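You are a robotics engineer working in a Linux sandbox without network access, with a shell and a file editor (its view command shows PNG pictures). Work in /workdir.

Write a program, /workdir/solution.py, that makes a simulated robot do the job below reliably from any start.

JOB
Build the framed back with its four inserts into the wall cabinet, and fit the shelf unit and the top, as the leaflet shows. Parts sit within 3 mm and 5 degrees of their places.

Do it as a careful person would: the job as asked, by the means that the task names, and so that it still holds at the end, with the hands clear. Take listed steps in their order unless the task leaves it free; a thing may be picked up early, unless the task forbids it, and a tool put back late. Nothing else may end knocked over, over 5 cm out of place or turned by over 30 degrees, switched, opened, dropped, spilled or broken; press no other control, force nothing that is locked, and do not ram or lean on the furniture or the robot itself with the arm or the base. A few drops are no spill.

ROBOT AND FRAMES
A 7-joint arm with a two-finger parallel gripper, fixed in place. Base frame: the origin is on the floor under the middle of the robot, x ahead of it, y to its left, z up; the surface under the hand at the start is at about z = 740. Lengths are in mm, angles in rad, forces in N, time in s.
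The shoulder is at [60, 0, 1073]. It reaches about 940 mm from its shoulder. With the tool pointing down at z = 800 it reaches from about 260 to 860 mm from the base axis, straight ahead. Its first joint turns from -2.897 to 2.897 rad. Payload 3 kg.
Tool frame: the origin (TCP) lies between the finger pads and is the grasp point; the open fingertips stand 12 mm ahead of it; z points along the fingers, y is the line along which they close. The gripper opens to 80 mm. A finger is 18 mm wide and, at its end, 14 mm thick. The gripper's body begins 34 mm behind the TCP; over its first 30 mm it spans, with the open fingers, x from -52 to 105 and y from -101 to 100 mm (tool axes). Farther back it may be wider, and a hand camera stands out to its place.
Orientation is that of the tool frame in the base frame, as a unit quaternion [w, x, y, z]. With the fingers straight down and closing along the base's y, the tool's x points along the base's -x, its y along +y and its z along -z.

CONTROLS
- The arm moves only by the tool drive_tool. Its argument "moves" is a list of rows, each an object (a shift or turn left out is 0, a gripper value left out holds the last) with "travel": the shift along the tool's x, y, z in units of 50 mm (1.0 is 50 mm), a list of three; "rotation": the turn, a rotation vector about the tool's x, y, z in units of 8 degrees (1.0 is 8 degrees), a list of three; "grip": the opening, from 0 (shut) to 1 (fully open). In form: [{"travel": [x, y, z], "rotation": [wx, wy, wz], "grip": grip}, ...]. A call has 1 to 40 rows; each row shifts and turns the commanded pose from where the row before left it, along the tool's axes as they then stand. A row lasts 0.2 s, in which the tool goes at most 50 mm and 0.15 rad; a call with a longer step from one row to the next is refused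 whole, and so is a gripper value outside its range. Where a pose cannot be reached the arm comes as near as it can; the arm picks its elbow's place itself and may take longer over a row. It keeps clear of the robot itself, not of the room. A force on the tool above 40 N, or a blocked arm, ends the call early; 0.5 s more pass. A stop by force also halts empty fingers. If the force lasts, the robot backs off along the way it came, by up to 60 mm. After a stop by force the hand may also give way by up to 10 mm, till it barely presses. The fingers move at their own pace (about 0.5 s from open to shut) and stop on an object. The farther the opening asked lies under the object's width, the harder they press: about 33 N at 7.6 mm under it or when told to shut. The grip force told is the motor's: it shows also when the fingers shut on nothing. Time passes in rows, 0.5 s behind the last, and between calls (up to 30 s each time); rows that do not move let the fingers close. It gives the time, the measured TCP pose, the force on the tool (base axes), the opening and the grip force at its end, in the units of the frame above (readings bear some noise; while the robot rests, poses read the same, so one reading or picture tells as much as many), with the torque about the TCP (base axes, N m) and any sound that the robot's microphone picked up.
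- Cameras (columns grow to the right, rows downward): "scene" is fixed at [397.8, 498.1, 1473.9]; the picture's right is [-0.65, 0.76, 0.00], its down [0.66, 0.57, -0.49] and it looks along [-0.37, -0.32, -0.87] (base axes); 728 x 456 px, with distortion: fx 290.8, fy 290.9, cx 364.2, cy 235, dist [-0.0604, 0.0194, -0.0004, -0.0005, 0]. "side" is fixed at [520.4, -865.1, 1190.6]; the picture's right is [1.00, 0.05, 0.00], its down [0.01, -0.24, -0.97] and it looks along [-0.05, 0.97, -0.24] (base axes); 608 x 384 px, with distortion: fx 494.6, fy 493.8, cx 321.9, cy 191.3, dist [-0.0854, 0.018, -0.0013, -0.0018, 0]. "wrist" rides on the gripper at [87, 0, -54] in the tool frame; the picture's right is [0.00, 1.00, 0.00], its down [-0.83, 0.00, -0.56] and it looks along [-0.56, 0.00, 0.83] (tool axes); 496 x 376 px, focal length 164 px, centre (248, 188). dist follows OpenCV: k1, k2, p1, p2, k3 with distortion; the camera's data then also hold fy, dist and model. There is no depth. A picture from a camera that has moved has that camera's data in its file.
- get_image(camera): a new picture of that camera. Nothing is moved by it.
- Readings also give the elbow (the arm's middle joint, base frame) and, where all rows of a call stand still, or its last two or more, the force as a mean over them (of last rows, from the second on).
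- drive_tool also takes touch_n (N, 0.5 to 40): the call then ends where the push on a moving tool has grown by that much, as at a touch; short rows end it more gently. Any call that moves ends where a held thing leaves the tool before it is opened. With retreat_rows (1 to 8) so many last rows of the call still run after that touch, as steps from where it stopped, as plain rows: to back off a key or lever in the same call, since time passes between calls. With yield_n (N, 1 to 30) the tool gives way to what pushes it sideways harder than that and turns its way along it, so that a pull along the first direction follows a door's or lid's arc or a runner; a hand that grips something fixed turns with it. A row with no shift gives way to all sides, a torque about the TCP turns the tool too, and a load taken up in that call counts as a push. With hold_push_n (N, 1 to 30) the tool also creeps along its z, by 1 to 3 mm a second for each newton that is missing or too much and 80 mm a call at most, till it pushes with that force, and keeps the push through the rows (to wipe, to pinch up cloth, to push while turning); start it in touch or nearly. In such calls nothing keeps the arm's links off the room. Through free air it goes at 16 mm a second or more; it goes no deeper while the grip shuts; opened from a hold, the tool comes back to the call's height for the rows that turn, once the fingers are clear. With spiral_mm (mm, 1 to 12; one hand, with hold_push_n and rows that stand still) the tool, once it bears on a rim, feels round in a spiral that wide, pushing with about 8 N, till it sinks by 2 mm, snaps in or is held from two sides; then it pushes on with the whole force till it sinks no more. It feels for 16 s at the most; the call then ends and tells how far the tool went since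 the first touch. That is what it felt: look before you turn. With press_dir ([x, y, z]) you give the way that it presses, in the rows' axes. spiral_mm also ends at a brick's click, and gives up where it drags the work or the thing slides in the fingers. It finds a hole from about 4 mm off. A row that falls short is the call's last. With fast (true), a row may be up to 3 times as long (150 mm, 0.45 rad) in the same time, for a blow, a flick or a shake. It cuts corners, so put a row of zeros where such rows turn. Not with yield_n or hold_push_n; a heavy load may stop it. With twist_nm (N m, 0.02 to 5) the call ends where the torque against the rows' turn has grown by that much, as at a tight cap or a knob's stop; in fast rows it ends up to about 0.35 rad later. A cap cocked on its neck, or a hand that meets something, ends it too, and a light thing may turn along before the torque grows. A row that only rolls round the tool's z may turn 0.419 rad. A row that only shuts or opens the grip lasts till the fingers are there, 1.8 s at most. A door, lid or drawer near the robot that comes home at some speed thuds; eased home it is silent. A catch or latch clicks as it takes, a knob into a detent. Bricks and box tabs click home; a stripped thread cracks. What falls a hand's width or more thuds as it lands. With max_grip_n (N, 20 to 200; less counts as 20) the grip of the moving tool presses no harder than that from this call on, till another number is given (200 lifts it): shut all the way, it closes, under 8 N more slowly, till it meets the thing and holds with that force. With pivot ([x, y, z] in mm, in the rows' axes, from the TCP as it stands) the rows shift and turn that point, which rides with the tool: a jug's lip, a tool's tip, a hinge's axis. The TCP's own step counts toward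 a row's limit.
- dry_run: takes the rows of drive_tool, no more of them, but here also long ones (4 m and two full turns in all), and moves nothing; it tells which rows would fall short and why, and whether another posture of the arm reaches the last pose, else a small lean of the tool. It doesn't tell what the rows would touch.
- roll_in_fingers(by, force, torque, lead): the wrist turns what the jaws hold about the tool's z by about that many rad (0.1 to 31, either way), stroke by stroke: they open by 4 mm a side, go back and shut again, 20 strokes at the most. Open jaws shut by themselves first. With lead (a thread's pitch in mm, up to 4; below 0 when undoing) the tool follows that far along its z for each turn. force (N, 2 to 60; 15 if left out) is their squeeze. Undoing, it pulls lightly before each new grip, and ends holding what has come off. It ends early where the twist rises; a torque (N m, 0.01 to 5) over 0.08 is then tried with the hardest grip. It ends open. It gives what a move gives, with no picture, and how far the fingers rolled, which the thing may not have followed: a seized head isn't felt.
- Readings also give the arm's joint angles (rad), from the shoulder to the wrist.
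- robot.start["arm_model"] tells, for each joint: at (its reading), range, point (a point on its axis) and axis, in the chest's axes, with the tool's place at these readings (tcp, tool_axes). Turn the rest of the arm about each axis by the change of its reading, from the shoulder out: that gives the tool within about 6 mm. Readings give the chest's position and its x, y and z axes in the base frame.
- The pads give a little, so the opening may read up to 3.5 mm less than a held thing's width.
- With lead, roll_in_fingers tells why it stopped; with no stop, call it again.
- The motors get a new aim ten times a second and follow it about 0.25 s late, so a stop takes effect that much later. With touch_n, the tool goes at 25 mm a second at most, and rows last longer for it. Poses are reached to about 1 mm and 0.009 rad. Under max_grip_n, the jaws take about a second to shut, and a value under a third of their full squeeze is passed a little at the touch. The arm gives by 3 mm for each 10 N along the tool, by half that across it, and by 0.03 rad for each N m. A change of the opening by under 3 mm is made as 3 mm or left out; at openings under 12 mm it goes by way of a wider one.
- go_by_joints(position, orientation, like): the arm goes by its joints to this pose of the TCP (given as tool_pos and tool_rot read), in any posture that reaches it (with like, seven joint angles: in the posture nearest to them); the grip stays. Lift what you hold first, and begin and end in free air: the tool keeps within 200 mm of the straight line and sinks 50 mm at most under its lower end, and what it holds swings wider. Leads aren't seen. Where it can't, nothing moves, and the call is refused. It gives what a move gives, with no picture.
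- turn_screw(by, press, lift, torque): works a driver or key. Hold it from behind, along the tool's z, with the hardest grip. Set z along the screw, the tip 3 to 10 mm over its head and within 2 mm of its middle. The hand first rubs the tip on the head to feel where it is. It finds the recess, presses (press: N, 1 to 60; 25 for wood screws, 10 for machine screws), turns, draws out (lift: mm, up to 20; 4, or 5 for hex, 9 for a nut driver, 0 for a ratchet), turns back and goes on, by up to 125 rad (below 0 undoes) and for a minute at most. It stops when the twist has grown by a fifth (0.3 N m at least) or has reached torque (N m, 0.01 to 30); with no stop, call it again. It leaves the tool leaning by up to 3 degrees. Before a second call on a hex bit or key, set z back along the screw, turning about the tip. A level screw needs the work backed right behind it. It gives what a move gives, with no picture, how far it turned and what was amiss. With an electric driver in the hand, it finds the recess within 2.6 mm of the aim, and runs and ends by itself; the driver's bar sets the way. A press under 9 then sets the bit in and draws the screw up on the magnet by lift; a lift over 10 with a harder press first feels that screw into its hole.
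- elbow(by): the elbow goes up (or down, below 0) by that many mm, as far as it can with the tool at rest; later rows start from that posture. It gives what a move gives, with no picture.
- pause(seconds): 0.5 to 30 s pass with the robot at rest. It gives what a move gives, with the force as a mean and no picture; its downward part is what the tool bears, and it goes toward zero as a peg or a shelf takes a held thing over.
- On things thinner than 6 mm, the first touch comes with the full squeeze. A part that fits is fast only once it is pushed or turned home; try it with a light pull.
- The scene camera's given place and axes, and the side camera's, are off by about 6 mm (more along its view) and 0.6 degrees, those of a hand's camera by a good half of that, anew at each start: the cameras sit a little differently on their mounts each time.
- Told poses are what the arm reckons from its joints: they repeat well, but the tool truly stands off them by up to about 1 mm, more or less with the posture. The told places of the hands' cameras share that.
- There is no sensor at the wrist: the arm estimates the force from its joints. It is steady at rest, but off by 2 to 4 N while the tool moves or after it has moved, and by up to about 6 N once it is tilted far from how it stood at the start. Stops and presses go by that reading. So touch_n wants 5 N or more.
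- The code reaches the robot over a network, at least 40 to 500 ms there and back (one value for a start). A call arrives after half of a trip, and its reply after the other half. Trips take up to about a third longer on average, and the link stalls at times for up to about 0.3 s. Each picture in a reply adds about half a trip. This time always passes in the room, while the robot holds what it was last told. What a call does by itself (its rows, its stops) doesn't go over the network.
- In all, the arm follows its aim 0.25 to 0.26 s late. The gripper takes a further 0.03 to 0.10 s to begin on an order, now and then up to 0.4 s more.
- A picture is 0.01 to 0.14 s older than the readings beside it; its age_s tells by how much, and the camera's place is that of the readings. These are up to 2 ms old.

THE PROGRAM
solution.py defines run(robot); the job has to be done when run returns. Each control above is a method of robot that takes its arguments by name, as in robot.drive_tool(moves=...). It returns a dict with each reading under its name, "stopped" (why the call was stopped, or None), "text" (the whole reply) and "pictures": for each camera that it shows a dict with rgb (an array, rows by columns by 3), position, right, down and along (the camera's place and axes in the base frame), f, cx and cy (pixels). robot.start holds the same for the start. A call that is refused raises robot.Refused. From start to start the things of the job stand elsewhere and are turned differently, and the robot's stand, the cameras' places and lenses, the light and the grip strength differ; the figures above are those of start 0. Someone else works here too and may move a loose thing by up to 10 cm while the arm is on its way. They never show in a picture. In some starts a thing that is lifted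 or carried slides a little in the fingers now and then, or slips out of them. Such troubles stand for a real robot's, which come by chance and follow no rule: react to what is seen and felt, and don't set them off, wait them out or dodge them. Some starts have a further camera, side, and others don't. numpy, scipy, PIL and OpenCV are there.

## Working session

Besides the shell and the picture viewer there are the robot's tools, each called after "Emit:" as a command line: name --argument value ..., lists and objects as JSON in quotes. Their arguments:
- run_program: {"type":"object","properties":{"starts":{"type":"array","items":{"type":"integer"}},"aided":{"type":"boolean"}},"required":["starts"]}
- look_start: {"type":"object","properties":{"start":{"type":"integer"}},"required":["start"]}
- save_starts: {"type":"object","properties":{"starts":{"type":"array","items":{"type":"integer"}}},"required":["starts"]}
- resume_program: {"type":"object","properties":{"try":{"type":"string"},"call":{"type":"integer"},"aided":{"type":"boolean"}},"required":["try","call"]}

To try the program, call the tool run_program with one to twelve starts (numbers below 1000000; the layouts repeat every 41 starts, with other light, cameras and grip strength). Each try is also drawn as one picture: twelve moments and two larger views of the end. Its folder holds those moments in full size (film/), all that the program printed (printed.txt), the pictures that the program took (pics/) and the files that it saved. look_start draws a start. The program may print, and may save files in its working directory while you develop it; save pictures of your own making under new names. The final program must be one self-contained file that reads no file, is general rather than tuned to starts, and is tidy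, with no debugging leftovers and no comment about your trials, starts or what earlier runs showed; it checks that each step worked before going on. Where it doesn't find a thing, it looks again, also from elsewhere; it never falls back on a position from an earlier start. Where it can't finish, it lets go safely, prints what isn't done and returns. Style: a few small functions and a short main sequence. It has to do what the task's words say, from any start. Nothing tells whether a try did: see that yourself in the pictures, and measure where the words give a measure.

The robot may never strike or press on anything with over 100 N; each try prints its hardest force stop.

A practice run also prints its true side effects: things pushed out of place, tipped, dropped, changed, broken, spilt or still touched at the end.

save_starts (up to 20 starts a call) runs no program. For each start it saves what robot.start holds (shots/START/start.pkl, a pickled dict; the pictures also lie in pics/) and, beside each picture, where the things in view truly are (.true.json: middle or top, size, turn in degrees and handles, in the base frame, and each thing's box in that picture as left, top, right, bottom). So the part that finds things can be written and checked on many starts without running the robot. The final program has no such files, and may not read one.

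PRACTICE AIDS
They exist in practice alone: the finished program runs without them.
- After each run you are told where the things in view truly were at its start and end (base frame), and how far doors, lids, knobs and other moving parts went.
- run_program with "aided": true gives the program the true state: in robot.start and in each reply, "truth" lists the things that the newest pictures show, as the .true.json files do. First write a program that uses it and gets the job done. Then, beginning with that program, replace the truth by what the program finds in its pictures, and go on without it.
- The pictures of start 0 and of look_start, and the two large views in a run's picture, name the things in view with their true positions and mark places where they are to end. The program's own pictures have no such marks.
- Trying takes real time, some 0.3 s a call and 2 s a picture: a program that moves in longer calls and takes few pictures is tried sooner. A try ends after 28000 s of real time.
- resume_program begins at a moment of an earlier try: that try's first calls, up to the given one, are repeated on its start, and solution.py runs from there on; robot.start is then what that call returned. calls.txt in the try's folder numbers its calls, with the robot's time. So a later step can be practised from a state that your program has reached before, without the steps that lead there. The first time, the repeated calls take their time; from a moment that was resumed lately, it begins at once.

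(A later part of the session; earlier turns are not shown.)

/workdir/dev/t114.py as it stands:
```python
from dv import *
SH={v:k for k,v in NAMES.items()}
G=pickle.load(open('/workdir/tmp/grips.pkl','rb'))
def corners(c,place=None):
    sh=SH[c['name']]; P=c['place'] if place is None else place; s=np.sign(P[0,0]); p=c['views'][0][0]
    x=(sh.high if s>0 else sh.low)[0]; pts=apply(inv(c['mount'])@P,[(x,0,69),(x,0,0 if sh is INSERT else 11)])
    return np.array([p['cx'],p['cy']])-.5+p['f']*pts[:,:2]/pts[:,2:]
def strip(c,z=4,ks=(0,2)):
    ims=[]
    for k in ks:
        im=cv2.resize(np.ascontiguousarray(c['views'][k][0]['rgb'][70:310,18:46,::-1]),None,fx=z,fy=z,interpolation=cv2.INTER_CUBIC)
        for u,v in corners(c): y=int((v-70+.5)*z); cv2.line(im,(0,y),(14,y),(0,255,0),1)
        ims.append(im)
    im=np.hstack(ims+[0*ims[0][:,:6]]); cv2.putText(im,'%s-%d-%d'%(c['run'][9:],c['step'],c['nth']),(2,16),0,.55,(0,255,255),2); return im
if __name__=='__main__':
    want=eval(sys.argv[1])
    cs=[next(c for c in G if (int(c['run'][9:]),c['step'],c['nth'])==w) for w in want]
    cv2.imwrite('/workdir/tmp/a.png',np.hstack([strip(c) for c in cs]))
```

```bash
cd /workdir && cat src/e_planning.py
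```

```text
# ---------------------------------------------------------------- planning

# Where the fingers may take a part: the thickness between them, the grip's frame, shifts along it and up from it.
GRIPS = {BOTTOM_RAIL: (12, pose(z=22), (0, 25, 50, 75, 100, 120, 136), (0, 3)),
         MID_RAIL: (12, pose(z=18), (0, 25, 50, 75, 95, 110), (0, 7)),
         TOP_RAIL: (12, pose(z=18), (0, 25, 50, 75, 100, 120, 136), (0, 7)),
         STILE: (12, pose(x=-5, z=143), (0, 7), (0, 6, 13)),
         MUNTIN: (12, pose(z=54), (0,), (0, 6)),
         INSERT: (4, pose(z=46), (0, 15, 30, 45), (0, 12)),
         SHELF: (10, pose(x=-67, z=88, rz=90), (0, 18, 32), (0, 4)),
         TOP: (12, pose(y=-46, z=28), (0, 25, 50, 75, 100), (0, 4))}
Hold = collections.namedtuple("Hold", "cost grasp width lean opening joints seat")


def ajar(width):
    """The opening at which the fingers just clear a part."""
    return max(width + 5, 13)


def standing_grasps(shape):
    width, frame, shifts, rises = GRIPS[shape]
    for x, z, turn, tilt in itertools.product({*shifts, *np.negative(shifts)}, rises, (0, 180), (0, -12, 12, -24, 24, -36, -48)):
        cost = (x / (25 if shape is TOP else 35)) ** 2 + z / 4 + abs(tilt) / 12
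        yield cost, frame @ pose(x, 0, z, rz=turn) @ DOWN @ pose(ry=tilt), width


def lying_grasps(shape, turn):
    """From above, or slanting so that the hand can give the part a quarter turn; the fingertips just clear the ground."""
    body = Shape(shape.hull[0]) if shape is SHELF else shape
    for heading in range(0, 360, 90):
        frame = inv(resting(body, pose(rz=heading) @ turn))
        length, width, height = abs((body.high - body.low) @ frame[:3, :3])
        shifts = {0} | {side * (length / 2 - end) for side in (1, -1) for end in (8, 22, 45, 65) if end < length / 2}
        for x, tilt in itertools.product(shifts if width < 72 else (), (0, 20, 42, -48)):
            fingertip = 12 * np.cos(np.radians(tilt)) + 9 * np.sin(np.radians(abs(tilt)))
            z = max(height - 18, fingertip + height / 5)
            yield abs(x) / 40 + abs(tilt) / 20 - 5, frame @ pose(x, 0, z) @ DOWN @ pose(ry=tilt), width


@functools.cache
def grasps(shape, way):
    """Costs, tool poses in its frame and widths for taking a part that lies in one of the ways; the best first."""
    found = lying_grasps(shape, LIES[way]) if way else standing_grasps(shape)
    return sorted(((cost, grasp, width) for cost, grasp, width in found
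                   if gap(Thing(hand(round(ajar(width))), grasp), Thing(shape, np.eye(4))) > 2), key=lambda f: f[0])


def reach(tool, height, opening, scene, limit=99, start=None):
    """Cost and posture for coming straight down from a height to a pose, or to the start of a short way there.

    There is no posture where the cost is over the limit; lack of room costs 100.
    """
    def tightness(room):
        return max(0, 12 - room) / 3 + max(0, 3 - room) * 3 + 100 * (room <= 0)

    base, near = tightness(hand_room(tool, opening, scene)), [tool] if start is None else [tool, start]
    best, tools = (limit - base, None), near + [raised(near[-1], height * share) for share in (0.5, 1)]
    for extra, joints in enumerate(postures(tool) if best[0] > 0 else ()):
        way = [joints]
        while len(way) < len(tools) and way[-1] is not None:
            way.append(solve(tools[len(way)], way[-1]))
        if way[-1] is not None:
            margin = np.minimum(way - JOINT_LOW, JOINT_HIGH - way).min()
            room = min(arm_room(q, scene) for q in way[:len(near)])
            best = min(best, (extra + tightness(room - 3) + max(0, 0.2 - margin) * 20, way[-1]), key=lambda b: b[0])
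        if best[0] <= extra + 1:
            break
    return (np.inf, None) if best[1] is None else (base + best[0], best[1])


def descent(tool, height, arm, scene, start=None):
    """The best posture for coming down to a pose, however tight it is."""
    if (joints := reach(tool, height, arm.opening, scene, np.inf, start)[1]) is None:
        raise Unreachable("the place is out of reach")
    return joints


def take(part, grasp, width, scene, limit):
    """The best way to close on a part with a grasp, or None; on a loose one, the hand may be offset or lean sideways."""
    loose, best = not part.carrier and width < 40, None
    for y, roll in ((0, 0), (1.5, 0), (-1.5, 0), (0, 9), (0, -9), (0, 18), (0, -18))[:7 if loose else 1]:
        lean, opening, extra = pose(y=y, rx=roll), ajar(width) + abs(roll) / 2.2, abs(y) + abs(roll) / 1.5
        if extra < limit:
            cost, joints = reach(part.pose @ grasp @ lean, 90, opening, scene, limit - extra)
            if joints is not None:
                best, limit = Hold(cost + extra, grasp, width, lean, opening, joints, None), cost + extra
    return best


def on_bench(part, scene):
    """Whether at least the middle half of a part is over the bench."""
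    points = apply(inv(first(FURNITURE, scene).pose) @ part.pose, (part.shape.points + part.shape.middle) / 2)
    return ((BENCH_TOP.low - 20 < points) & (points < BENCH_TOP.high + 10))[:, :2].all()


def ground(part):
    """The frame on the bench under a part."""
    return pose(*part.middle[:2], BENCH, rz=direction((part.pose @ inv(LIES[lie(part.pose)]))[:, 0]))


def spots(part, turn, scene):
    """Free places on the bench for a part that is turned so, the nearest first."""
    here = ground(part)
    room = 12 if lie(part.pose) else min(8, *(gap(part, thing) - 1 for thing in scene))
    steps = (0, 35, -35, 70, -70, 110, -110, 160, -160, 220, -220, 300, -300)
    for x, y, yaw in sorted(itertools.product(steps, steps, (0, 25, -25, 60, -60, 90)), key=lambda m: norm(np.multiply(m, (1, 1, 2)))):
        spot = Thing(part.shape, here @ pose(x, y, rz=yaw) @ resting(part.shape, turn))
        if on_bench(spot, scene) and all(gap(spot, thing, 13) > room for thing in scene):
            yield spot


def vacant(seats, scene):
    return [seat for seat in seats if all(norm(t.middle - seat.middle) > 35 for t in riders(seat.carrier, scene))]


def stands(part, scene):
    """Seats in a rack or on the bench in which a quarter turn stands a fallen part upright, or at least on end."""
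    shape, way = part.shape, lie(part.pose)
    on_end = way == 1 or (way > 3 and shape not in POSTS)
    turns = LIES[2:4] if on_end else LIES[:1 + (shape in REVERSIBLE)]
    if shape in FLAT or (shape is MID_RAIL and on_end):
        rack = first(POST_RACK if shape in POSTS else INSERT_RACK, scene)
        sockets = [Thing(kind, place, rack) for kind, place in CONTENTS[rack.shape] if kind in (shape, INSERT)]
        return [Thing(shape, raised(socket.place, 6 * (shape is MID_RAIL)) @ resting(shape, turn), rack)
                for socket in vacant(sockets, scene) for turn in turns]
    return [spot for turn in turns for spot in itertools.islice(spots(part, turn, scene), 0, 40, 5)]


def choose_hold(part, seats, scene, limit):
    """The hold that best suits both where a part is and one of its seats, or None; a fallen part's seats are its stands."""
    best, turns = None, (0, 180)[:1 + (part.shape in SYMMETRIC)]
    drop = 3 * (part.shape is STILE and limit > 15)         # at a pinch, a stile falls the last bit by itself
    seats = [Thing(seat.shape, seat.place @ pose(rz=turn), seat.carrier)
             for seat in (stands(part, scene) if lie(part.pose) else seats) for turn in turns]
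    for cost, grasp, width in grasps(part.shape, lie(part.pose)):
        goals = [(seat, goal) for seat in seats if (goal := raised(seat.pose @ grasp, drop))[2, 2] < -0.6]
        hold = cost < limit and goals and take(part, grasp, width, scene, limit - cost)
        for seat, goal in goals if hold else ():
            blind = seat.carrier and ((seat.place @ grasp)[0, 0] * seat.place[0, 3] > 20 or goal[2, 0] > 0.6)
            total = cost + hold.cost + 8 * bool(blind) + 6 * bool(hold.lean[1, 2])
            height = 225 - seat.place[2, 3] if seat.carrier is scene[0] else 70
            if total < limit and (total := total + reach(goal, height, ajar(width), scene, limit - total)[0]) < limit:
                best, limit = hold._replace(cost=total, seat=seat), total
    return best


def free_way(tools, joints, opening, scene):
    """Whether arm and hand have room as the tool goes on from a posture through some poses."""
    for tool in tools:
        joints = solve(tool, joints)
        if joints is None or arm_room(joints, scene) < 5 or hand_room(tool, opening, scene) < 1:
            return False
    return True


def passable(part, hold, spot, height, scene):
    """Whether a held part can go to a spot and be let go there: straight at a height over the bench, or else by the joints."""
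    start, goal = part.pose @ hold.grasp @ hold.lean, spot.pose @ hold.grasp
    if height is None:
        return reach(goal, 90, hold.opening, scene, 15)[1] is not None
    room = min(5, *(gap(part, thing) - 1 for thing in scene))
    tools = between(raised(start, height), raised(goal, height), 15, 6) + [goal, raised(goal, 80)]
    return free_way(tools, hold.joints, hold.opening, scene) and all(
        gap(Thing(part.shape, tool @ inv(hold.grasp)), thing, 6) >= room for tool in tools for thing in scene)


def choose_shift(part, seats, scene, later):
    """How to shift a part, or one beside it, such that it can be taken to its seat in a later scene; or None."""
    later = without(part, later)
    for thing in [part] + [t for t in later if t.shape in GRIPS and not t.carrier and gap(part, t) < 25]:
        way, others = lie(thing.pose), without(thing, scene)
        holds = holds_on(thing, others)
        for spot in spots(thing, LIES[way], others) if holds else ():
            moved, rest = (spot, later) if thing is part else (part, without(thing, later) + [spot])
            for height, hold in itertools.product((0.5, 50, 130, None), holds[:12]) if choose_hold(moved, seats, rest, 12) else ():
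                balanced = thing.shape is not TOP or abs(hold.grasp[0, 3]) < 60
                if (height == 0.5 or balanced) and passable(thing, hold, spot, height, others):
                    return thing, hold, spot, height
    return None


def holds_on(part, scene):
    """All the ways to close on a part where it is, the best first."""
    holds = [hold._replace(cost=hold.cost + cost / 4) for cost, grasp, width in grasps(part.shape, lie(part.pose))
             if (hold := take(part, grasp, width, scene, 28))]
    return sorted(holds, key=lambda hold: hold.cost)


def freedom(part, scene):
    """How well the hand can get at a part, and how safe it is from the bench's edge."""
    holds = (take(part, grasp, width, scene, 16) for _, grasp, width in grasps(part.shape, lie(part.pose)))
    hardship = next((hold.cost for hold in holds if hold), 80)
    middle = apply(inv(first(FURNITURE, scene).pose), part.middle)
    brink = min(50, *(middle - BENCH_TOP.low)[:2], *(BENCH_TOP.high - middle)[:2])
    return min(gap(part, thing, 30) for thing in scene) + brink - max(700, norm((part.middle - SHOULDER)[:2])) / 8 - hardship


def strokes(part, scene):
    """The shifts over the bench for which a part has room, with how free each leaves it; the best first."""
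    found, rooms = [], [min(gap(part, thing), 2) - 2.5 for thing in scene]
    settled = ground(part) @ resting(part.shape, LIES[lie(part.pose) or 4 * (part.shape in FLAT)])
    for angle in direction(part.pose[:, part.shape.long]) + np.arange(0, 360, 15):
        for far in range(12, 301, 12):
            stroke = far * pose(rz=angle)[:3, 0]
            moved = Thing(part.shape, pose(*stroke) @ part.pose)
            if not on_bench(moved, scene) or any(gap(moved, thing, 2) < room for thing, room in zip(scene, rooms)):
                break
            if far in (36, 72, 120, 180, 240, 300):
                found.append((freedom(Thing(part.shape, pose(*stroke) @ settled), scene) - far / 8, stroke))
    return sorted(found, key=lambda f: -f[0])


def touches(part, stroke):
    """Costs and tool poses for the shut fingers to come down on a part, or just behind it, before a stroke; the best first."""
    frame = pose(*part.middle[:2], rz=direction(stroke))
    points, found = apply(inv(frame) @ part.pose, part.shape.points), []
    lengthwise = (inv(frame) @ part.pose)[:3, part.shape.long] * part.shape.radius
    pressable = norm(stroke) < 130 and (part.shape not in FLAT or lie(part.pose) > 3)
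    leans = [(0, 0), *itertools.product((18, 34, 48), range(0, 360, 45))]
    for (lean, azimuth), heading in itertools.product(leans, range(0, 360, 90)):
        turn = pose(rz=direction(lengthwise) + azimuth) @ pose(ry=lean) @ pose(rz=heading - azimuth) @ DOWN
        tips = apply(turn, fingers(0).points)
        lowest = tips[tips[:, 2] < tips[:, 2].min() + 1].mean(0)
        for y in (0, 9, -9, 20, -20):
            if len(band := points[abs(points[:, 1] - y) < 12]):
                rear = band[band[:, 0] < band[:, 0].min() + 8]
                z = max(BENCH + 1.3, rear[:, 2].min() * 0.7 + rear[:, 2].max() * 0.3) - tips[:, 2].min()
                x = rear[:, 0].min() - 5 - tips[tips[:, 2] + z < band[:, 2].max() + 5, 0].max()
                found.append((lean / 5 + abs(y) / 3, frame @ pose(x, y - lowest[1], z) @ turn, False))
        for share in (0, 0.35, -0.35, 0.7, -0.7, 0.92, -0.92) if pressable else ():
            x, y, _ = share * lengthwise
            top = points[norm(points[:, :2] - (x, y), axis=1) < 38, 2].max()
            found.append((20 + lean / 5 + 20 * abs(share), frame @ pose(*(x, y, top) - lowest) @ turn, True))
    return sorted(found, key=lambda f: f[0])


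def choose_stroke(part, scene, tried):
    """A new way for the shut fingers to push or draw a part into the open: posture, start, stroke and whether they press on it."""
    best, plan = freedom(part, scene) - 60, None
    for gain, stroke in strokes(part, scene)[:30]:
        for cost, start, pressing in touches(part, stroke):
            if gain - cost <= best:
                break
            if any(norm((start - old)[:3, 3]) < 10 and norm(stroke - way) < 40 for _, old, way, _ in tried):
                continue
            joints = reach(start, 60, 0, scene if pressing else scene + [part], 16)[1]
            if joints is not None and free_way(between(start, pose(*stroke) @ start, 15, 6), joints, 0, scene):
                best, plan = gain - cost, (joints, start, stroke, pressing)
    return plan


def choose_part(shape, seats, scene):
    """The loose part of a shape to go next, and its hold if it has a good one.

    One that has fallen against the carcass has to go first; else a fallen one is preferred, and then the farthest.
    """
    parts = [thing for thing in scene if thing.shape is shape and not in_cabinet(thing)]
    parts.sort(key=lambda part: (bool(part.carrier and not lie(part.pose)), -norm(part.middle - SHOULDER)))
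    parts = [part for part in parts if gap(part, scene[0]) < 10] or parts
    for limit, part in itertools.product((15, 28) if shape in FLAT else (15,), parts):
        if hold := choose_hold(part, seats, without(part, scene), limit):
            return part, hold
    return parts[0], None


def overhead(joints, height):
    """The posture with the tool turned about the same way, but at a height and well within reach."""
    tool = link_poses(joints)[-1]
    radius = np.clip(norm((tool[:3, 3] - SHOULDER)[:2]), 380, 540)
    tool[:3, 3] = viewpoint(bearing(tool[:3, 3]), radius, height)[:3, 3]
    return next((q for turn in (0, 25, -25, 50, -50) if (q := solve(tool @ pose(rz=turn), joints)) is not None), joints)


def room_along(arm, postures, scene):
    """How near arm, hand and load come to anything while they swing through some postures."""
    steps = [q for a, b in zip(postures, postures[1:]) for q in np.linspace(a, b, int(abs(b - a).max() / 0.06) + 1)]
    return min(min(arm_room(q, scene), hand_room(link_poses(q)[-1], arm.opening, scene, arm.load)) for q in steps)


def in_the_open(arm, joints, height, scene):
    """The posture raised straight up till it has room all round and is at least so high, as far as the arm reaches."""
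    while link_poses(joints)[-1][2, 3] < BENCH + height or room_along(arm, [joints] * 2, scene) < 30:
        if (higher := solve(raised(link_poses(joints)[-1], 20), joints)) is None:
            break
        joints = higher
    return joints


def choose_route(arm, goal, scene):
    """The postures to swing through on the way to a goal: the lowest route that has ample room, else the one with the most."""
    room, route = 5, None
    for low, high in ((0, 0), (180, 0), (240, 0), (300, 0), (360, 0), (420, 0), (0, 460), (300, 460), (480, 560)):
        start, end = (in_the_open(arm, joints, low, scene) for joints in (arm.joints, goal))
        for stops in ([], [end], [start], [start, end])[:4 if high else 1]:
            way = [start, *(overhead(stop, high) for stop in stops), end]
            if (here := room_along(arm, way, scene)) > 26:
                return way
            room, route = max((room, route), (here, way), key=lambda option: option[0])
    return route


def travel(arm, goal, scene):
    """Go to a posture: straight up out of a narrow place, by the joints through free air, and straight down."""
    if not (route := choose_route(arm, goal, scene)):
        arm.slide(raised(arm.aim, max(0, BENCH + 320 - arm.aim[2, 3])), step=20, touch_n=15)
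        route = choose_route(arm, goal, scene)
    print("   travel", route and round(room_along(arm, route, scene)), route and len(route), route and [round((link_poses(a)[-1] - link_poses(b)[-1])[2, 3]) for a, b in ((route[0], arm.joints), (route[-1], goal))])
    if not route or (route[0] is not arm.joints and arm.slide(link_poses(route[0])[-1], step=20)):
        raise Unreachable("the arm finds no free way")
    for start, end in zip(route, route[1:]):    # in short swings, as the robot may take a way of its own on a long one
        for joints in np.linspace(start, end, 2 + int(abs(end - start).max() / 0.8))[1:]:
            arm.swing(joints)
    if route[-1] is not goal and arm.slide(link_poses(goal)[-1], step=20, touch_n=15):
        raise Unreachable("the hand meets something on its way down")
```

```bash
cd /workdir && cat src/f_handling.py
```

```text
# ---------------------------------------------------------------- picking up

def steer(arm, target, **options):
    """Bring the load, or else the tool, to a pose, making good what the moves before missed by."""
    held = arm.load.place if arm.load else np.eye(4)
    tool = pose(*arm.lag) @ target @ inv(held)
    stopped = arm.slide(tool, step=np.clip(norm((tool - arm.aim)[:3, 3]) / 4, 1.5, 6), **options)
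    if not stopped:
        arm.lag = (arm.lag + 0.6 * (target - arm.pose @ held)[:3, 3]).clip(-1, 1) * (1, 1, 0)
    return stopped


def sight(part, views, scene, sigma=RESTING):
    """Fit a part that waits. One in a rack is seen edge-on, so the rack and its neighbours tell where it is."""
    if part.carrier:
        fit(part.carrier, views, scene, np.multiply(sigma, 0.6), carried=riders(part.carrier, scene))
        return fit(Thing(part.shape, part.pose), views, without(part, scene), (0.2, 0.5, 0.2, 0.5, 0.1, 0.3))
    score = fit(part, views, scene, sigma)
    if sigma is RESTING and part.shape in (*RAILS, STILE, TOP) and (shift := slid(part, views)).any():
        part.pose = part.pose @ pose(*shift)
        return fit(part, views, scene, sigma)
    return score


def look_at(arm, point, heading, scene):
    """A close view of a point from one side, as a list that is empty if the hand has no room there."""
    for height in (100, 170, 250):
        if (joints := reach(pose(*point, rz=heading) @ pose(-70, 0, height) @ DOWN, 0, arm.opening, scene, 3)[1]) is not None:
            with contextlib.suppress(Unreachable):
                travel(arm, joints, scene)
                return [arm.look()]
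    return []


def side_view(arm, rail, scene):
    """A view across a rail, which shows both its ends."""
    across = direction(rail.pose[:, 0]) + 90
    across += 180 * (np.cos(np.radians(across - bearing(rail.middle))) < 0)
    return look_at(arm, rail.middle, across, scene) or look_at(arm, rail.middle, across + 180, scene)


def falls(thing, views, scene, radius):
    """Guesses at where a thing is now: by its outline as it stands or lies level, and by its silhouette as it lies anyhow."""
    shape, silhouettes = thing.shape, Silhouettes(thing.shape, views, scene)
    ways = (4,) if shape in FLAT else (0, 4) if shape in RAILS else (0, 4, 5) if shape is SHELF else (0,)
    levels = (0, 14, 22)[:1 + (shape in RAILS + FLAT) + (shape is INSERT)]        # bench, rack, rim of the scrap tray
    rests = [raised(resting(shape, LIES[way]), BENCH + z) for way in ways for z in levels]
    places = [place for rest in rests for _, place in candidates(shape, rest, views, thing.middle, radius)]
    places += silhouettes.search(thing.middle, radius) + [thing.pose] * bool(thing.carrier)
    return [(silhouettes.likeness(place), place) for place in places]


def strayed(views, scene, least):
    """The things that are loose on the bench and not where some views should show them."""
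    shown = [t for t in scene if t.shape in (CARCASS, *GRIPS) and not t.carrier and in_sight(t, views, scene)]
    scores = [fit(Thing(t.shape, t.pose), views, without(t, scene), (1.5, 1.5, 0.7, 0.15, 0.15, 0.5)) for t in shown]
    print("   watch", [(t.name, round(float(s), 2)) for t, s in zip(shown, scores)])
    return [t for t, score in zip(shown, scores) if score < least]


def relocate(arm, thing, views, radius, known, scene, least):
    """Find a thing among the known ones in some views, and measure it closely if it has fallen; returns whether it is found."""
    if sight(thing, views, known) > 0.7:
        return True
    found = Thing(thing.shape, thing.pose)
    if not locate(found, falls(found, views, known, radius), views, known, least - 0.1):
        return False
    print("! found again", thing.name, offset(thing.pose, found.pose), found.pose[2, :3])
    if found.pose[2, 2] < 0.999 or thing.shape in FLAT:
        headings = bearing(found.middle) + np.arange(0, 360, 90)
        views = views[-3:] + [view for heading in headings for view in look_at(arm, found.middle, heading, scene)]
        if not locate(found, [(0.6, found.pose)] + falls(found, views, known, thing.shape.radius / 2), views, known, least - 0.1):
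            return False
        print("! measured", thing.name, offset(thing.pose, found.pose), found.pose[2, :3])
    toppled = abs(found.pose[2, :3] @ thing.pose[2, :3]) < 0.7
    thing.carrier, thing.pose = None if toppled else thing.carrier, found.pose
    return True


def find_again(arm, thing, scene):
    """Look for a thing and any that it has knocked: around the place where it was, and then from farther off."""
    azimuth, radius, views = bearing(thing.middle), min(norm((thing.middle - SHOULDER)[:2]), 660), []
    for turn, height, search, least in ((0, 320, 220, 1.15), (20, 400, 350, 1.05), (45, 400, 700, 0.95)):
        for side in (-1, 0, 1):
            for joints in itertools.islice(postures(viewpoint(azimuth - side * turn, radius, height, 70 * side)), 1):
                with contextlib.suppress(Unreachable):
                    travel(arm, joints, scene)
                    views.append(arm.look())
                    views[-1].free &= ~views[-1].cover([arm.load] if arm.load else [], 3)
        lost = [thing] + strayed(views, without(thing, scene), 0.5)
        known = [t for t in scene if t not in lost]
        for one in sorted(lost, key=lambda t: (-t.shape.radius, t is thing)):
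            one.refound = relocate(arm, one, views, search, known, scene, least if one is thing else 1.15)
            known += [one] * one.refound
        if thing in known:
            return
    raise Trouble(f"the {thing.name} is not found")


def seize(arm, part, hold, scene):
    """Close the fingers on a part and return True, or else find anew what was not in its place."""
    arm.grip(hold.opening)
    views = side_view(arm, part, scene) if part.shape in RAILS and not part.carrier else []
    travel(arm, hold.joints, scene)
    arm.lag[:] = 0
    views.append(arm.look())
    before = part.pose  # dev
    expected, score, lost = part.middle, sight(part, views, scene), strayed(views[-1:], scene, 0.3)
    print("   far fit %.2f" % score, offset(before, part.pose))
    there = score > (0.3 if part.refound else 0.5) and not lost and norm(part.middle - expected) < 15
    across = (part.pose @ hold.grasp)[:3, 1]
    above = pose(*40 * ((0, 0, 1) - across[2] * across))       # along the part's faces, as it may lean
    if there and not arm.slide(above @ part.pose @ hold.grasp @ hold.lean, step=10, touch_n=15):
        views.append(arm.look())
        before = part.pose  # dev
        sight(part, views, scene, (1, 1, 0.7, 0.15, 0.15, 0.5))
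        score = fit(Thing(part.shape, part.pose), views[-1:], without(part, scene), (0.3, 0.5, 0.3, 0.3, 0.1, 0.3))
        print("   near fit %.2f" % score, offset(before, part.pose))
        if score > 0.3 and not steer(arm, part.pose @ hold.grasp @ hold.lean, touch_n=15):
            arm.grip(0)
            missed = offset(part.pose @ hold.grasp @ hold.lean, arm.pose)
            print("   gripped", arm.opening, missed)
            if -2.5 < arm.opening - hold.width < 2.5 + 12 * abs(hold.lean[1, 2]):
                arm.load, arm.home = part, Thing(part.shape, part.place, part.carrier)
                part.place, part.carrier = inv(hold.grasp @ pose(missed[0], 0, missed[2], ry=missed[4])), arm
                scene.remove(part)
                return True
            arm.grip(hold.opening)
    arm.slide(link_poses(hold.joints)[-1])
    for thing in lost or [part]:
        find_again(arm, thing, scene)
    return False


def release(arm, seat, scene):
    """Open the fingers and draw them off upward till they are above the load, which stays in a seat."""
    part, arm.load = arm.load, None
    arm.grip(ajar(arm.opening))
    part.place, part.carrier, part.refound = seat.place, seat.carrier, False
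    scene.append(part)
    arm.slide(raised(arm.pose, 30), step=10)
    arm.slide(raised(arm.aim, max(50, apply(part.pose, part.shape.points)[:, 2].max() + 25 - arm.aim[2, 3])))


def shift(arm, plan, scene):
    """Drag or carry a part to another spot on the bench; returns whether the hand got hold of it."""
    part, hold, spot, height = plan
    print("   shift", part.name, round(hold.cost, 1), offset(DOWN, hold.grasp), offset(np.eye(4), hold.lean), offset(part.pose, spot.pose), height)
    if not seize(arm, part, hold, scene):
        return False
    goal = raised(spot.pose, np.clip(part.middle[2] - spot.middle[2], -1, 1)) @ inv(part.place)
    arm.slide(raised(arm.aim, height or 90), step=10)
    if height:
        arm.slide(raised(goal, height), raised(goal, -1 * (height > 1)), step=6, touch_n=12)
    else:
        insert(arm, spot, scene)
    release(arm, Thing(part.shape, part.pose), scene)
    return True


def rake(arm, part, scene, tried):
    """Push a part that the fingers cannot get round into the open, or draw it there by pressing on it."""
    before = part.pose
    find_again(arm, part, scene)
    if norm(offset(before, part.pose)) > 8:
        return
    if not (plan := choose_stroke(part, without(part, scene), tried)):
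        raise Trouble(f"the hand cannot get at the {part.name}")
    tried.append(plan)
    joints, start, stroke, pressing = plan
    print("! rake", part.name, start[:3, 3], start[:3, 2], stroke, pressing)
    arm.grip(0)
    travel(arm, joints, scene)
    arm.slide(raised(start, 3 * pressing), step=10, touch_n=8)
    if pressing:
        arm.slide(*[arm.aim] * 10, pose(*stroke) @ arm.aim, step=3, hold_push_n=8, press_dir=list(-start[2, :3]))
    else:
        arm.slide(pose(*stroke) @ raised(arm.aim, 0.5), step=5, touch_n=10)
    moved = (arm.pose - start)[:2, 3] / (1 + pressing)
    arm.slide(pose(*-5 * stroke / norm(stroke)) @ raised(arm.aim, 5), raised(arm.aim, 80), step=20)
    part.place, part.carrier = pose(*moved) @ part.pose, None
    find_again(arm, part, scene)


def fetch(arm, shape, seats, scene):
    """Pick up a part of a shape, after shifting it if it lies badly; returns the seat that the hold suits."""
    tried = []
    for _ in range(9):
        part, hold = choose_part(shape, seats, scene)
        later = [thing for thing in scene if thing.shape is not shape or in_cabinet(thing)]
        if not hold and not part.carrier and (plan := choose_shift(part, seats, scene, later)):
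            shift(arm, plan, scene)
            continue
        hold = hold or choose_hold(part, seats, without(part, scene), 28)
        if not hold:
            rake(arm, part, scene, tried)
            continue
        print("   hold", part.name, round(hold.cost, 1), offset(DOWN, hold.grasp), offset(np.eye(4), hold.lean))
        if seize(arm, part, hold, scene):
            arm.slide(raised(arm.aim, 30), step=10, touch_n=20)
            arm.slide(raised(arm.aim, 60))
            for thing in (part, arm.home, hold.seat) if lie(hold.seat.pose) == 1 else ():
                thing.place = thing.place @ resting(shape, LIES[1])         # the same either way up
            return hold.seat
    raise Trouble(f"the {NAMES[shape]} cannot be picked up")
```

```bash
cd /workdir && cat src/g_placing.py src/h_main.py
```

```text
# ---------------------------------------------------------------- fitting in

BACK = -46                          # the middle plane of the framed back, in the carcass's frame
FRAME = [(BOTTOM_RAIL, [pose(0, BACK, 7)]),
         (STILE, [pose(-132, BACK, 26, rz=180), pose(132, BACK, 26)])]
FILLING = [(MUNTIN, [pose(0, BACK, 26)]),
           (INSERT, [pose(-65.5, BACK, 31), pose(65.5, BACK, 31)]),
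           (MID_RAIL, [pose(0, BACK, 95)]),
           (SHELF, [pose(67, 6.2, 10)]),
           (MUNTIN, [pose(0, BACK, 112)]),
           (INSERT, [pose(-65.5, BACK, 117), pose(65.5, BACK, 117)]),
           (TOP_RAIL, [pose(0, BACK, 181)]),
           (TOP, [pose(0, 0, 205)])]
STAYED, PUSHED = (0.6, 0.6, 0.4, 0.01, 0.01, 0.15), (3, 3, 0.6, 0.01, 0.01, 1)      # how far off the carcass may be
NUDGES = ((0, 0), (0, -0.9), (0, 0.7), (1, -0.3)), ((0, 0), (-1, 0.4), (0, -1.5), (2.5, -0.3), (-2.5, 0))


def refit(thing, view, scene, tight, loose, frame=None, margin=0.04):
    """Fit a thing that has probably stayed put; the loose fit counts only where it is better by a margin."""
    moved, others = Thing(thing.shape, thing.pose), without(thing, scene)
    before = thing.pose  # dev
    score, moved_score = fit(thing, [view], others, tight, frame), fit(moved, [view], others, loose, frame)
    F = pose(*thing.middle) if frame is None else frame  # dev
    print("   fit %s %.2f" % (thing.name, score), offset(F, thing.pose @ inv(before) @ F), "%.2f" % moved_score, offset(F, moved.pose @ inv(before) @ F))
    if moved_score > score + margin:
        thing.pose = moved.pose
    return max(score, moved_score)


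def edge_on(load):
    """Whether a load is held by its faces, so that the camera lies in its plane."""
    return abs(load.place[1, 1]) > 0.9


def track_load(load, view, scene):
    """Bring the load's place in the hand up to date."""
    pads = load.pose @ pose(*inv(load.place)[:3, 3])
    if load.shape in FLAT and edge_on(load):
        before = load.place  # dev
        fit(load, [view], scene, (0.01, 0.5, 0.01, 0.3, 0.01, 0.3), pads)
        print("   held", offset(before, load.place))
    elif load.shape in RAILS and edge_on(load):
        margin = 0.12 if gap(load, scene[0]) < 5 else 0.04        # the grooves' edges look like the rail's own
        refit(load, view, scene, (0.01, 0.5, 0.2, 0.3, 0.1, 0.3), (0.01, 0.5, 5, 0.3, 2.5, 0.3), pads, margin)
    else:
        refit(load, view, scene, (0.7, 0.7, 0.7, 0.7, 0.7, 0.3), (1.5, 1.5, 5, 3, 3, 0.5), pose(*pads[:3, 3]))


def observe(arm, seat, scene, *earlier, slide=0, pivot=0, proof=0.12):
    """Take a picture and update the load and what its seat is in; a flat load may have slid or pivoted by so much."""
    view, base, screens = arm.look(), seat.carrier, scene + [arm.load]
    if pivot and arm.load.shape in FLAT and edge_on(arm.load):
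        arm.load.place = slipped(arm.load, [*earlier, view], scene, slide, pivot, proof)
    track_load(arm.load, view, scene)
    view.as_expected = True
    if base and not in_cabinet(seat):
        fit(base, [view], screens, STAYED, carried=riders(base, scene))
    elif base and seat.shape is not TOP and in_sight(base, [view], screens):
        view.as_expected = refit(base, view, screens, STAYED, PUSHED) > 0.35
    return view


def glimpsed(carcass, view, scene):
    """Whether a view past the held top shows the carcass by the parts in it. It is too poor to tell a slight shift."""
    known = carcass.pose
    there = fit(carcass, [view], scene, (1.2, 1.2, 0.6, 0.01, 0.01, 0.3), carried=riders(carcass, scene)) > 0.42
    print("   glimpse", there, offset(known, carcass.pose))
    if not there or norm(offset(known, carcass.pose)[:2]) < 2.5:
        carcass.pose = known
    return there


def origin(seat):
    """The frame at a seat that has the axes of what the seat is in."""
    return (seat.carrier.pose if seat.carrier else np.eye(4)) @ pose(*seat.place[:3, 3])


def misplaced(part, seat):
    """How far a part is off a seat."""
    return offset(origin(seat), part.pose @ inv(seat.pose) @ origin(seat))


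def at(z, x=0, y=0, rx=0, ry=0, rz=0):
    """A point on the way in, as an offset from the seat."""
    return np.array([x, y, z, rx, ry, rz], float)


def gate(height, to, x=0, y=0):
    """A leg past a narrow place at a height, with two halts before it for the arm to settle."""
    return [at(z, x, y) for z in (height + 7, height + 4, to)]


def legs(seat):
    """The way into a seat, as lists of points; the first leg only leads to the start."""
    shape, out, stiles = seat.shape, np.sign(seat.place[0, 3]), 181 - seat.place[2, 3]
    if not in_cabinet(seat):
        return [[at(26)], gate(11, -3)]
    if shape in (BOTTOM_RAIL, TOP_RAIL):    # in from behind, one end first
        return [[at(15, -2, -22, rz=3)], [at(15, -2, -10, rz=3), at(15, 1.5, -10, rz=3), at(15, 1.5, -4), at(15, 0.5, 0.5)],
                [at(14), at(2 + 4 * (shape is TOP_RAIL))], [at(-3)]]
    if shape is STILE:                      # into the groove, then along it to the mortise
        return [[at(26, -3 * out)], gate(11, 7, -3 * out), [at(7, out), at(-3, out / 2)]]
    if shape is MID_RAIL:
        return [[at(106, -2.5, -4.7, -30, 3)], [at(55)], gate(11, -3)]
    if shape is INSERT and stiles > 100:    # into the stile's groove, then outward past the muntin's tenon
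        return [[at(167, -2 * out)], gate(150, 145, -2 * out), [at(90, out)] + gate(75, 70, out), [at(59, out)], gate(6, -3)]
    if shape is INSERT:
        return [[at(92, out / 2)], gate(75, 70, out / 2), [at(59, out / 2)], gate(6, -3)]
    if shape is SHELF:
        return [[at(24, -4)], gate(4, -3)]
    return [[at(26)], gate(11 if shape is MUNTIN else 8, -3)]


def waypoint(seat, point):
    """A part's pose at a point of its way in. The back can tip backward, so its parts keep a little to the front."""
    return origin(seat) @ pose(*point + at(0, y=0.15 * (seat.place[1, 3] == BACK))) @ inv(origin(seat)) @ seat.pose


def height_left(load, seat):
    """How far the highest point of the load's lower side is above its seat."""
    corners = list(itertools.product(*np.c_[load.shape.low, load.shape.high]))
    now, seated = (apply(inv(origin(seat)) @ thing.pose, corners)[:, 2] for thing in (load, seat))
    return (now - seated)[seated < seated.min() + 1].max()


def jiggle(arm, seat):
    """Work the load to and fro under a light push."""
    shifts = [(0, 0), (0, -1.4), (1.8, -0.5), (0, 1), (-1.8, -0.5), (0, -1.4), (0, 0.8), (0, 0)]
    arm.slide(*[pose(*origin(seat)[:3, :3] @ (x, y, -2)) @ arm.aim for x, y in shifts], step=1.5)


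def follow(arm, leg, nudge, seat):
    """Take the load along a leg of its way in, up to where it meets something; returns how far it falls short."""
    for point in leg:
        for attempt in range(2):
            stopped = steer(arm, waypoint(seat, point + nudge), touch_n=8)
            height = misplaced(arm.load, seat)[2]
            print("   at", point + nudge, misplaced(arm.load, seat), "STOP" if stopped else "")
            if not stopped or height < point[2] + 2:
                break
            if height < 1.3 or height > 13 or attempt:
                return height - leg[-1][2]
            jiggle(arm, seat)
    return height - leg[-1][2]


def get_through(arm, leg, nudges, seat, scene):
    """Follow a leg to its end; where the load is held up, back off and try a little to the side."""
    goal = leg[-1][2]
    narrow = goal > 0 and seat.shape in FLAT
    for nudge in nudges:
        short = follow(arm, leg, at(0, *nudge), seat)
        shaken = seat.shape is INSERT and (narrow and short > 0.7 or not in_cabinet(seat))
        observe(arm, seat, scene, slide=0.5, pivot=7 * shaken, proof=0.07)
        left = max(height_left(arm.load, seat), goal + 1)
        print("   end", misplaced(arm.load, seat), "left %.1f" % height_left(arm.load, seat))
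        if left < max(0, goal) + 2.3 and not (narrow and short > 1.05):
            return True
        print("   RETRY")
        arm.slide(raised(arm.aim, 8))
        ahead = [point for point in leg if point[2] < left]
        leg = gate(left, 0, *ahead[0][:2])[:2] + ahead
    return False


def thread(arm, seat, scene):
    """Work the middle rail between the stiles: one end first, and leaning so that its tenons' corners find the grooves."""
    for y in (0, -1.2, 0.8, -2.4):
        for z, x, tilt in ((106, -2.5, 3), (90.3, -2.5, 3), (90.3, 1.3, 3), (84.3, 1.3, 0), (75, 0.3, 0)):
            steer(arm, waypoint(seat, at(z, x, y - 4.7, -30, tilt)), touch_n=6)
        landed = misplaced(arm.load, seat)[2]
        for point in (at(-0.3, 0, -3.2, -30), at(-1.5, 0, -2, -30), at(-6.5, 0, 0.6), at(-8.5, 0, 0.2)):
            steer(arm, waypoint(seat, point + at(landed, 0, y)), touch_n=12)
        observe(arm, seat, scene)
        print("   thread %.1f" % landed, misplaced(arm.load, seat), "left %.1f" % height_left(arm.load, seat))
        if height_left(arm.load, seat) < 76.5:
            return True
        print("   RETRY")
        arm.slide(raised(arm.aim, 25), step=8)
    return False


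def approach(arm, seat, start, scene, shaken):
    """Bring the load to the start of its way in, measuring it and the carcass as it comes down.

    A load that has been held up has probably pivoted in the fingers. The top would hide the carcass, so it comes down before it.
    """
    height = max(40, 240 - seat.place[2, 3] - start[2]) if in_cabinet(seat) else 25
    for _ in range(3):
        grasp = inv(arm.load.place)
        joints = descent(seat.pose @ grasp, height + 20, arm, scene, waypoint(seat, start) @ grasp)
        aside = solve(pose(*130 * scene[0].pose[:3, 1]) @ link_poses(joints)[-1], joints)
        peeking = seat.shape is TOP and in_cabinet(seat) and aside is not None
        travel(arm, aside if peeking else joints, scene)
        view = arm.look()
        arm.slide(raised(arm.aim, -20))
        view = observe(arm, seat, scene, view, slide=26, pivot=30 if shaken else 12, proof=-1 if shaken else 0.12)
        if glimpsed(scene[0], view, scene + [arm.load]) if peeking else view.as_expected:
            arm.lag[:] = 0
            arm.slide(*[waypoint(seat, start + at(z)) @ inv(arm.load.place) for z in (height, 12)], step=25, touch_n=10)
            view = arm.look() if seat.shape in FLAT else view
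            arm.slide(raised(arm.aim, -12), touch_n=10)
            return observe(arm, seat, scene, view, slide=14, pivot=5)
        find_again(arm, scene[0], scene)
    raise Trouble("the carcass is not seen from above")


def insert(arm, seat, scene, shaken=False):
    """Take the load into its seat, or else draw it out, measure it anew and try once more; returns whether it is in."""
    (start,), *way = legs(seat)
    for again, nudges in enumerate(NUDGES):
        if again:
            print("! withdraw")
            arm.slide(raised(arm.aim, max(0, BENCH + (250 if in_cabinet(seat) else 60) - arm.load.pose[2, 3])), step=15)
        approach(arm, seat, start, scene, shaken or again)
        threaded = seat.shape is not MID_RAIL or not in_cabinet(seat) or thread(arm, seat, scene)
        if threaded and all(get_through(arm, leg, nudges, seat, scene) for leg in way):
            return True
    return False


def redness(part, view, scene):
    """How red most of a flat part's face is, as far as a view shows it."""
    x, z = np.meshgrid(*[np.linspace(-0.6, 0.6, 8)] * 2)
    y = np.full_like(x, 1.1 * np.sign(apply(inv(part.pose), view.camera[:3, 3])[1]))
    grid = apply(part.pose, part.shape.middle + np.dstack([x, y, z]) * (part.shape.high - part.shape.middle))
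    level, weight = view.brightness(grid, red=True)
    seen = (weight.ravel() > 0) & view.unhidden(grid.reshape(-1, 3), scene)
    return np.percentile(level.ravel()[seen], 20) if seen.any() else np.nan


def inspect(arm, part, scene):
    """Look at the cabinet from before or behind, from up to four places; returns whether a part is seen in its seat."""
    carcass, choices = scene[0], []
    for heading, pitch in itertools.product((-90, -60, -120, 90, 60, 120)[:3 if part.shape is SHELF else 6], (-30, -10)):
        tool = carcass.pose @ pose(part.place[0, 3] / 2, BACK, 270, rz=heading) @ pose(x=-90, ry=pitch) @ DOWN
        cost, joints = reach(tool, 0, arm.opening, scene)
        if joints is not None:
            choices.append((cost + (pitch + 30) / 5 + abs(abs(heading) - 90) / 15 + abs(joints - arm.joints).max(), joints))
    for _, joints in sorted(choices, key=lambda choice: choice[0])[:4]:
        with contextlib.suppress(Unreachable):
            travel(arm, joints, scene)
            view, known = arm.look(), carcass.pose
            fit(carcass, [view], scene, (3, 3, 1, 0.01, 0.01, 0.7))
            twin = Thing(part.shape, part.pose)
            score = fit(twin, [view], without(part, scene), (0.6, 0.6, 0.6, 0.3, 0.3, 0.2))
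            print("   seen %.2f" % score, misplaced(twin, part), offset(known, carcass.pose))
            there = score > 0.33
            if part.shape is INSERT:
                there = redness(part, view, scene) > redness(first(STILE, scene), view, scene) + 0.15
            miss, carcass.pose = norm(twin.middle - part.middle), known
            if there and miss < 3:
                return True
    return False


def put_back(arm, scene):
    """Come down with the load to where it was taken from, or near there, and let go."""
    arm.slide(raised(arm.aim, max(0, BENCH + 250 - arm.load.pose[2, 3])), step=15)
    home = arm.home
    for seat in itertools.chain([home], () if home.carrier else spots(home, LIES[lie(home.pose)], scene)):
        if reach(seat.pose @ inv(arm.load.place), 90, arm.opening, scene)[1] is not None:
            if not insert(arm, seat, scene, shaken=True):
                arm.slide(raised(arm.aim, -20), step=5, touch_n=8)
            return release(arm, seat, scene)
    raise Trouble(f"there is no place to put the {arm.load.name} down")


def remeasure(arm, tool, scene):
    """Measure the carcass with an empty hand, from above a pose of the tool."""
    travel(arm, descent(tool, BENCH + 290 - tool[2, 3], arm, scene), scene)
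    refit(scene[0], arm.look(), scene, STAYED, PUSHED)


def recover(arm, scene):
    """Find the part that has slipped out of the fingers: at its old place or under the hand."""
    part, arm.load = arm.load, None
    print("! dropped", part.name, "at", part.middle, "home", arm.home.middle)
    if norm((part.middle - arm.home.middle)[:2]) < 60:
        part.place, part.carrier = arm.home.place, arm.home.carrier
    else:
        part.place, part.carrier = raised(part.pose, BENCH - part.middle[2]), None
    scene.append(part)
    arm.slide(raised(arm.pose, 60))
    find_again(arm, part, scene)


def deliver(arm, seat, scene):
    """Leave the load in a seat and return True, or else put it back."""
    with contextlib.suppress(Unreachable):
        if insert(arm, seat, scene):
            release(arm, seat, scene)
            return True
    print("! put back")
    tool = arm.aim
    put_back(arm, scene)
    if in_cabinet(seat):
        remeasure(arm, tool, scene)
    return False


def install(arm, shape, seats, scene):
    """Put a part of a shape into one of the seats. A fallen one is stood up first; one that does not go in is taken anew."""
    for _ in range(7):
        try:
            seat = fetch(arm, shape, seats, scene)
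            part = arm.load
            if deliver(arm, seat, scene) and in_cabinet(seat):
                if inspect(arm, part, scene):
                    return
                raise Trouble(f"the {part.name} is not seen in its place")
            print("! stood up", part.name, lie(part.pose))
        except Dropped:
            recover(arm, scene)
    raise Trouble(f"the {NAMES[shape]} does not go in")


# ---------------------------------------------------------------- the job

def open_seats(shape, places, scene):
    return vacant([Thing(shape, place, scene[0]) for place in places], scene)


def make_room(arm, steps, scene):
    """Shift in good time the parts that the hand could not get at later."""
    later = list(scene)
    for seat in [seat for shape, places in steps for seat in open_seats(shape, places, scene)]:
        for _ in range(3):
            part, hold = choose_part(seat.shape, [seat], later)
            plan = not hold and not part.carrier and choose_shift(part, [seat], scene, later)
            try:
                if not plan or shift(arm, plan, scene):
                    break
            except Dropped:
                recover(arm, scene)
        later = without(part, later) + [seat]


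def build(arm, steps, scene):
    for shape, places in steps:
        while seats := open_seats(shape, places, scene):
            install(arm, shape, seats, scene)


def give_up(arm, scene, trouble):
    """Put down what the hand holds, lift the hand clear and tell what is left to do."""
    with contextlib.suppress(Trouble, arm.robot.Refused):
        if arm.load:
            put_back(arm, scene)
    with contextlib.suppress(Trouble, arm.robot.Refused):
        if arm.load:
            arm.slide(raised(arm.aim, BENCH - arm.load.middle[2]), step=5, touch_n=6)
            release(arm, Thing(arm.load.shape, arm.load.pose), scene)
        arm.slide(raised(arm.pose, 60), step=15)
    left = [NAMES[shape] for shape, places in FRAME + FILLING for _ in (open_seats(shape, places, scene) if scene else places)]
    print(f"Not done, as {trouble}. Still to fit: {', '.join(left) or 'nothing'}.")


def run(robot):
    arm, scene = Arm(robot), []
    try:
        survey(arm, scene)
        build(arm, FRAME, scene)
        make_room(arm, FILLING, scene)
        build(arm, FILLING, scene)
    except (Trouble, robot.Refused) as trouble:
        give_up(arm, scene, trouble)
```

```bash
cd /workdir && cat dev/t119.py && echo ------- && cat dev/t120.py && echo ------- && cat dev/t117.py && cat tmp/hdr.py
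```

```text
from t114 import *
import io,contextlib
def mk(c,k):
    p,pos,w=c['views'][k]; p=dict(p); im=np.zeros((376,496,3),'u1'); im[:330,218:278]=p['rgb']; p['rgb']=im
    return View(p,pos,w,c['mount'])
class Hand: pass
TRUE={('478',4,1):(-15.9,-.5),('325',5,1):(-16.7,6),('459',5,2):(10.2,4.8),('459',5,3):(6.3,6.5),('266',9,2):(16.9,-12.6),('276',10,1):(-20,-.4),('325',5,3):(-11.75,-.4),('352',9,1):(-25.5,9.4),('382',5,1):(-19.75,9.8),('447',10,1):(-18,.6),
 ('319',2,1):(-7.25,3.6),('357',1,1):(-9.75,-.2),('388',2,1):(-13,-.2),('416',8,1):(-15,-.2),('459',1,1):(-20,-.6)}
def moved(P,z,t): pads=pose(*inv(P)[:3,3]); return P@pads@pose(z=z,ry=t)@inv(pads)
def trial(fn,c,vs,start,truth,second=True):
    sh=SH[c['name']]; h=Hand(); L=Thing(sh,start,h)
    with contextlib.redirect_stdout(io.StringIO()):
        h.pose=vs[1].tool; L.place=fn(L,vs[:2],[],26,12,.12); sol.track_load(L,vs[1],[])
        if second: h.pose=vs[3].tool; L.place=fn(L,vs[2:],[],14,5,.12)
    pts=[(sh.low[0],0,0),(sh.high[0],0,0)] if sh is INSERT else [(0,0,0)]
    e=apply(inv(truth)@L.place,pts)-pts
    return abs(e[:,0]).max(),abs(e[:,2]).max()
def evaluate(fn,names=('insert',),every=1,verbose=True):
    d=np.random.default_rng(0); R={'still':[],'real':[],'synth':[]}; bad=[]
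    for n,c in enumerate([c for c in G if c['name'] in names]):
        key=(c['run'][9:],c['step'],c['nth']); s,t=d.uniform(2,24),d.normal()*(4 if d.random()<.4 else .7)
        if key not in TRUE and (n%every or c['nth']>1 and c['retries']): continue
        vs=[mk(c,k) for k in range(4)]; P=c['place']
        if key in TRUE: R['real'].append(e:=trial(fn,c,vs,P,moved(P,*TRUE[key]))); bad+=[('real',key,np.round(e,1))]*bool(e[0]>1.6 or e[1]>3); continue
        R['still'].append(e:=trial(fn,c,vs,P,P)); bad+=[('still',key,np.round(e,1))]*bool(e[0]>1 or e[1]>2)
        S=P@inv(pose(*inv(P)[:3,3]+(0,0,-s))@pose(z=-s,ry=t)@inv(pose(*inv(P)[:3,3]+(0,0,-s))))
        if abs(t)<11: R['synth'].append(e:=trial(fn,c,vs,S,P)); bad+=[('synth',key,round(s,1),round(t,1),np.round(e,1))]*bool(verbose>1 and(e[0]>2.5 or e[1]>4))
    for k,v in R.items(): v=np.array(v); print(k,len(v),'x>1.6: %d  x>3: %d  z>3: %d'%((v[:,0]>1.6).sum(),(v[:,0]>3).sum(),(v[:,1]>3).sum()),'median',np.median(v,0))
    if verbose: print(*bad,sep='\n')
if __name__=='__main__': evaluate(slipped,eval(sys.argv[1]),2)
-------
from t119 import *
def make(wb=1.0,wz=.003,wt=.008,up=.006,wtop=1,width=0,ridge=0,gain_all=True,st=(1.3,1.2),pr=0):
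  def slipped2(load, views, scene, slide, pivot, proof):
    shape, view, pads = load.shape, views[-1], pose(*inv(load.place)[:3, 3])
    i = (shape.axis == 1) & (abs(shape.points[:, 1]) < 5.2) & (shape.points[:, 0] * load.place[0, 0] > -20)
    i[i] = view.unhidden(apply(load.pose, shape.points[i] + 0.03 * shape.outward[i]), [load])
    upper = shape.points[i, 2] > shape.middle[2]
    if upper.all() or not upper.any():
        return load.place
    slips = np.array(list(itertools.product(np.arange(-slide, 0.7 * slide + .8, 0.25), np.linspace(-pivot, pivot, min(10 * pivot, 120) + 1))))
    M=np.tile(np.eye(4),(len(slips),1,1)); M[:,:3,:3]=Rotation.from_euler('y',slips[:,1:],degrees=True).as_matrix(); M[:,2,3]=slips[:,0]
    places = load.place @ pads @ M @ inv(pads)
    points = shape.points[i] @ places[:, :3, :3].transpose(0, 2, 1) + places[:, None, :3, 3]
    u, evidence = view.pixels(apply(inv(view.mount), points)), 1
    for v in views:
        image = cv2.blur(np.log(v.image + 20), (3, 1))
        fine = cv2.filter2D(image, -1, np.array([-1, -1, -1, 5, 6, 0, -6, -5, 1, 1, 1])[:, None] / 12)
        step = norm(cv2.remap(fine, u, None, cv2.INTER_CUBIC), axis=2)
        if ridge:
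            r=cv2.filter2D(image.mean(2), -1, np.array([-1,-1,1,2,1,-1,-1])[:, None] / 4)
            step=step+ridge*cv2.remap(r,u,None,cv2.INTER_CUBIC).clip(0)*upper
        if shape is INSERT:
            red = cv2.filter2D(cv2.blur(v.redness,(3,1)), -1, np.array([-1,-1,-1,0,1,1,1])[:, None] / 3)
            step = np.where(upper, step, np.minimum(step, cv2.remap(red, u, None, cv2.INTER_CUBIC).clip(0))**2*2)
        evidence = np.minimum(evidence, step / (step + 0.15))
    evidence = np.where((u[..., 1] < FREE_ROWS + 8), evidence, 0.25)
    top, bottom = evidence[:, upper].mean(1), evidence[:, ~upper].mean(1)
    seen = top + bottom * wb*(shape is INSERT)
    if width and shape is INSERT:
        rows=np.arange(100,298,4.); cam=inv(view.mount)@places         # part -> camera
        eye=inv(cam)[:,:3,3]; ray=np.c_[0*rows,(rows-view.centre[1])/view.f,1+0*rows]@cam[:,:3,:3]
        t=(shape.hull[0][::2]-eye[:,None,::2,None])/ray[:,:,::2,None]; enter,leave=t.min(3).max(2),t.max(3).min(2); hit=enter<leave
        ev=0
        for v in views:
            g=norm(cv2.Sobel(cv2.blur(v.image,(1,4)),-1,1,0,ksize=1),axis=2)
            both=[]
            for y in (-2,2):
                yy=(y-eye[:,1,None]-ray[...,1]*enter)/cam[:,0,1,None]
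                both.append(v.centre[0]+v.f*yy/enter)
            best=0
            for dx in (-1,-.5,0,.5,1):
                best=np.maximum(best,np.sqrt(np.prod([cv2.remap(g,(b+dx).astype('f4'),(rows+0*b).astype('f4'),cv2.INTER_CUBIC).clip(0) for b in both],0)))
            best=best*hit; ev=ev+(best/(best.max(0)+5)).sum(1)/hit.sum(1).clip(1)/len(views)
        seen=seen+width*ev
    merit = seen + bottom/2*(shape is not INSERT) - abs(slips) @ (wz, wt) - up*slips[:,0].clip(0)
    best, still = merit.argmax(), (abs(slips) <= st).all(1)
    gain = seen[best] - seen[still].max()
    return places[best] if gain > proof+pr else load.place
  return slipped2
if __name__=='__main__':
    for kw in eval(sys.argv[2]):
        print(kw); t=time.time(); evaluate(make(**kw),eval(sys.argv[1]),3,int(sys.argv[3])); print(round(time.time()-t),'s',flush=True)
-------
from rp import *
run='045_start560'
a,sc=state(run); vs=views_of(run,a.mount,True)
racked=[t for t in sc if t.shape is INSERT and not in_cabinet(t)]
part=min(racked,key=lambda t:norm(t.middle[:2]-(658,275))); known=without(part,sc)
for ids,r,least in (((372,376,380),220,1.05),((372,376,380,386,390,394),350,.95)):
    views=[vs[i] for i in ids]; found=Thing(INSERT,part.pose)
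    print(locate(found,falls(found,views,known,r),views,known,least), found.pose is not None and found.middle)
    if found.pose is not None:
        h=choose_hold(found,[],known,15) or choose_hold(found,[],known,28); print(h and (h.cost,offset(DOWN,h.grasp),h.seat.middle,lie(h.seat.pose)))
import sys; sys.path.insert(0,'/workdir/dev')
import ed
sub=lambda f,*a: ed.sub(f'/workdir/src/{f}.py',*a); func=lambda f,*a: ed.func(f'/workdir/src/{f}.py',*a)
```

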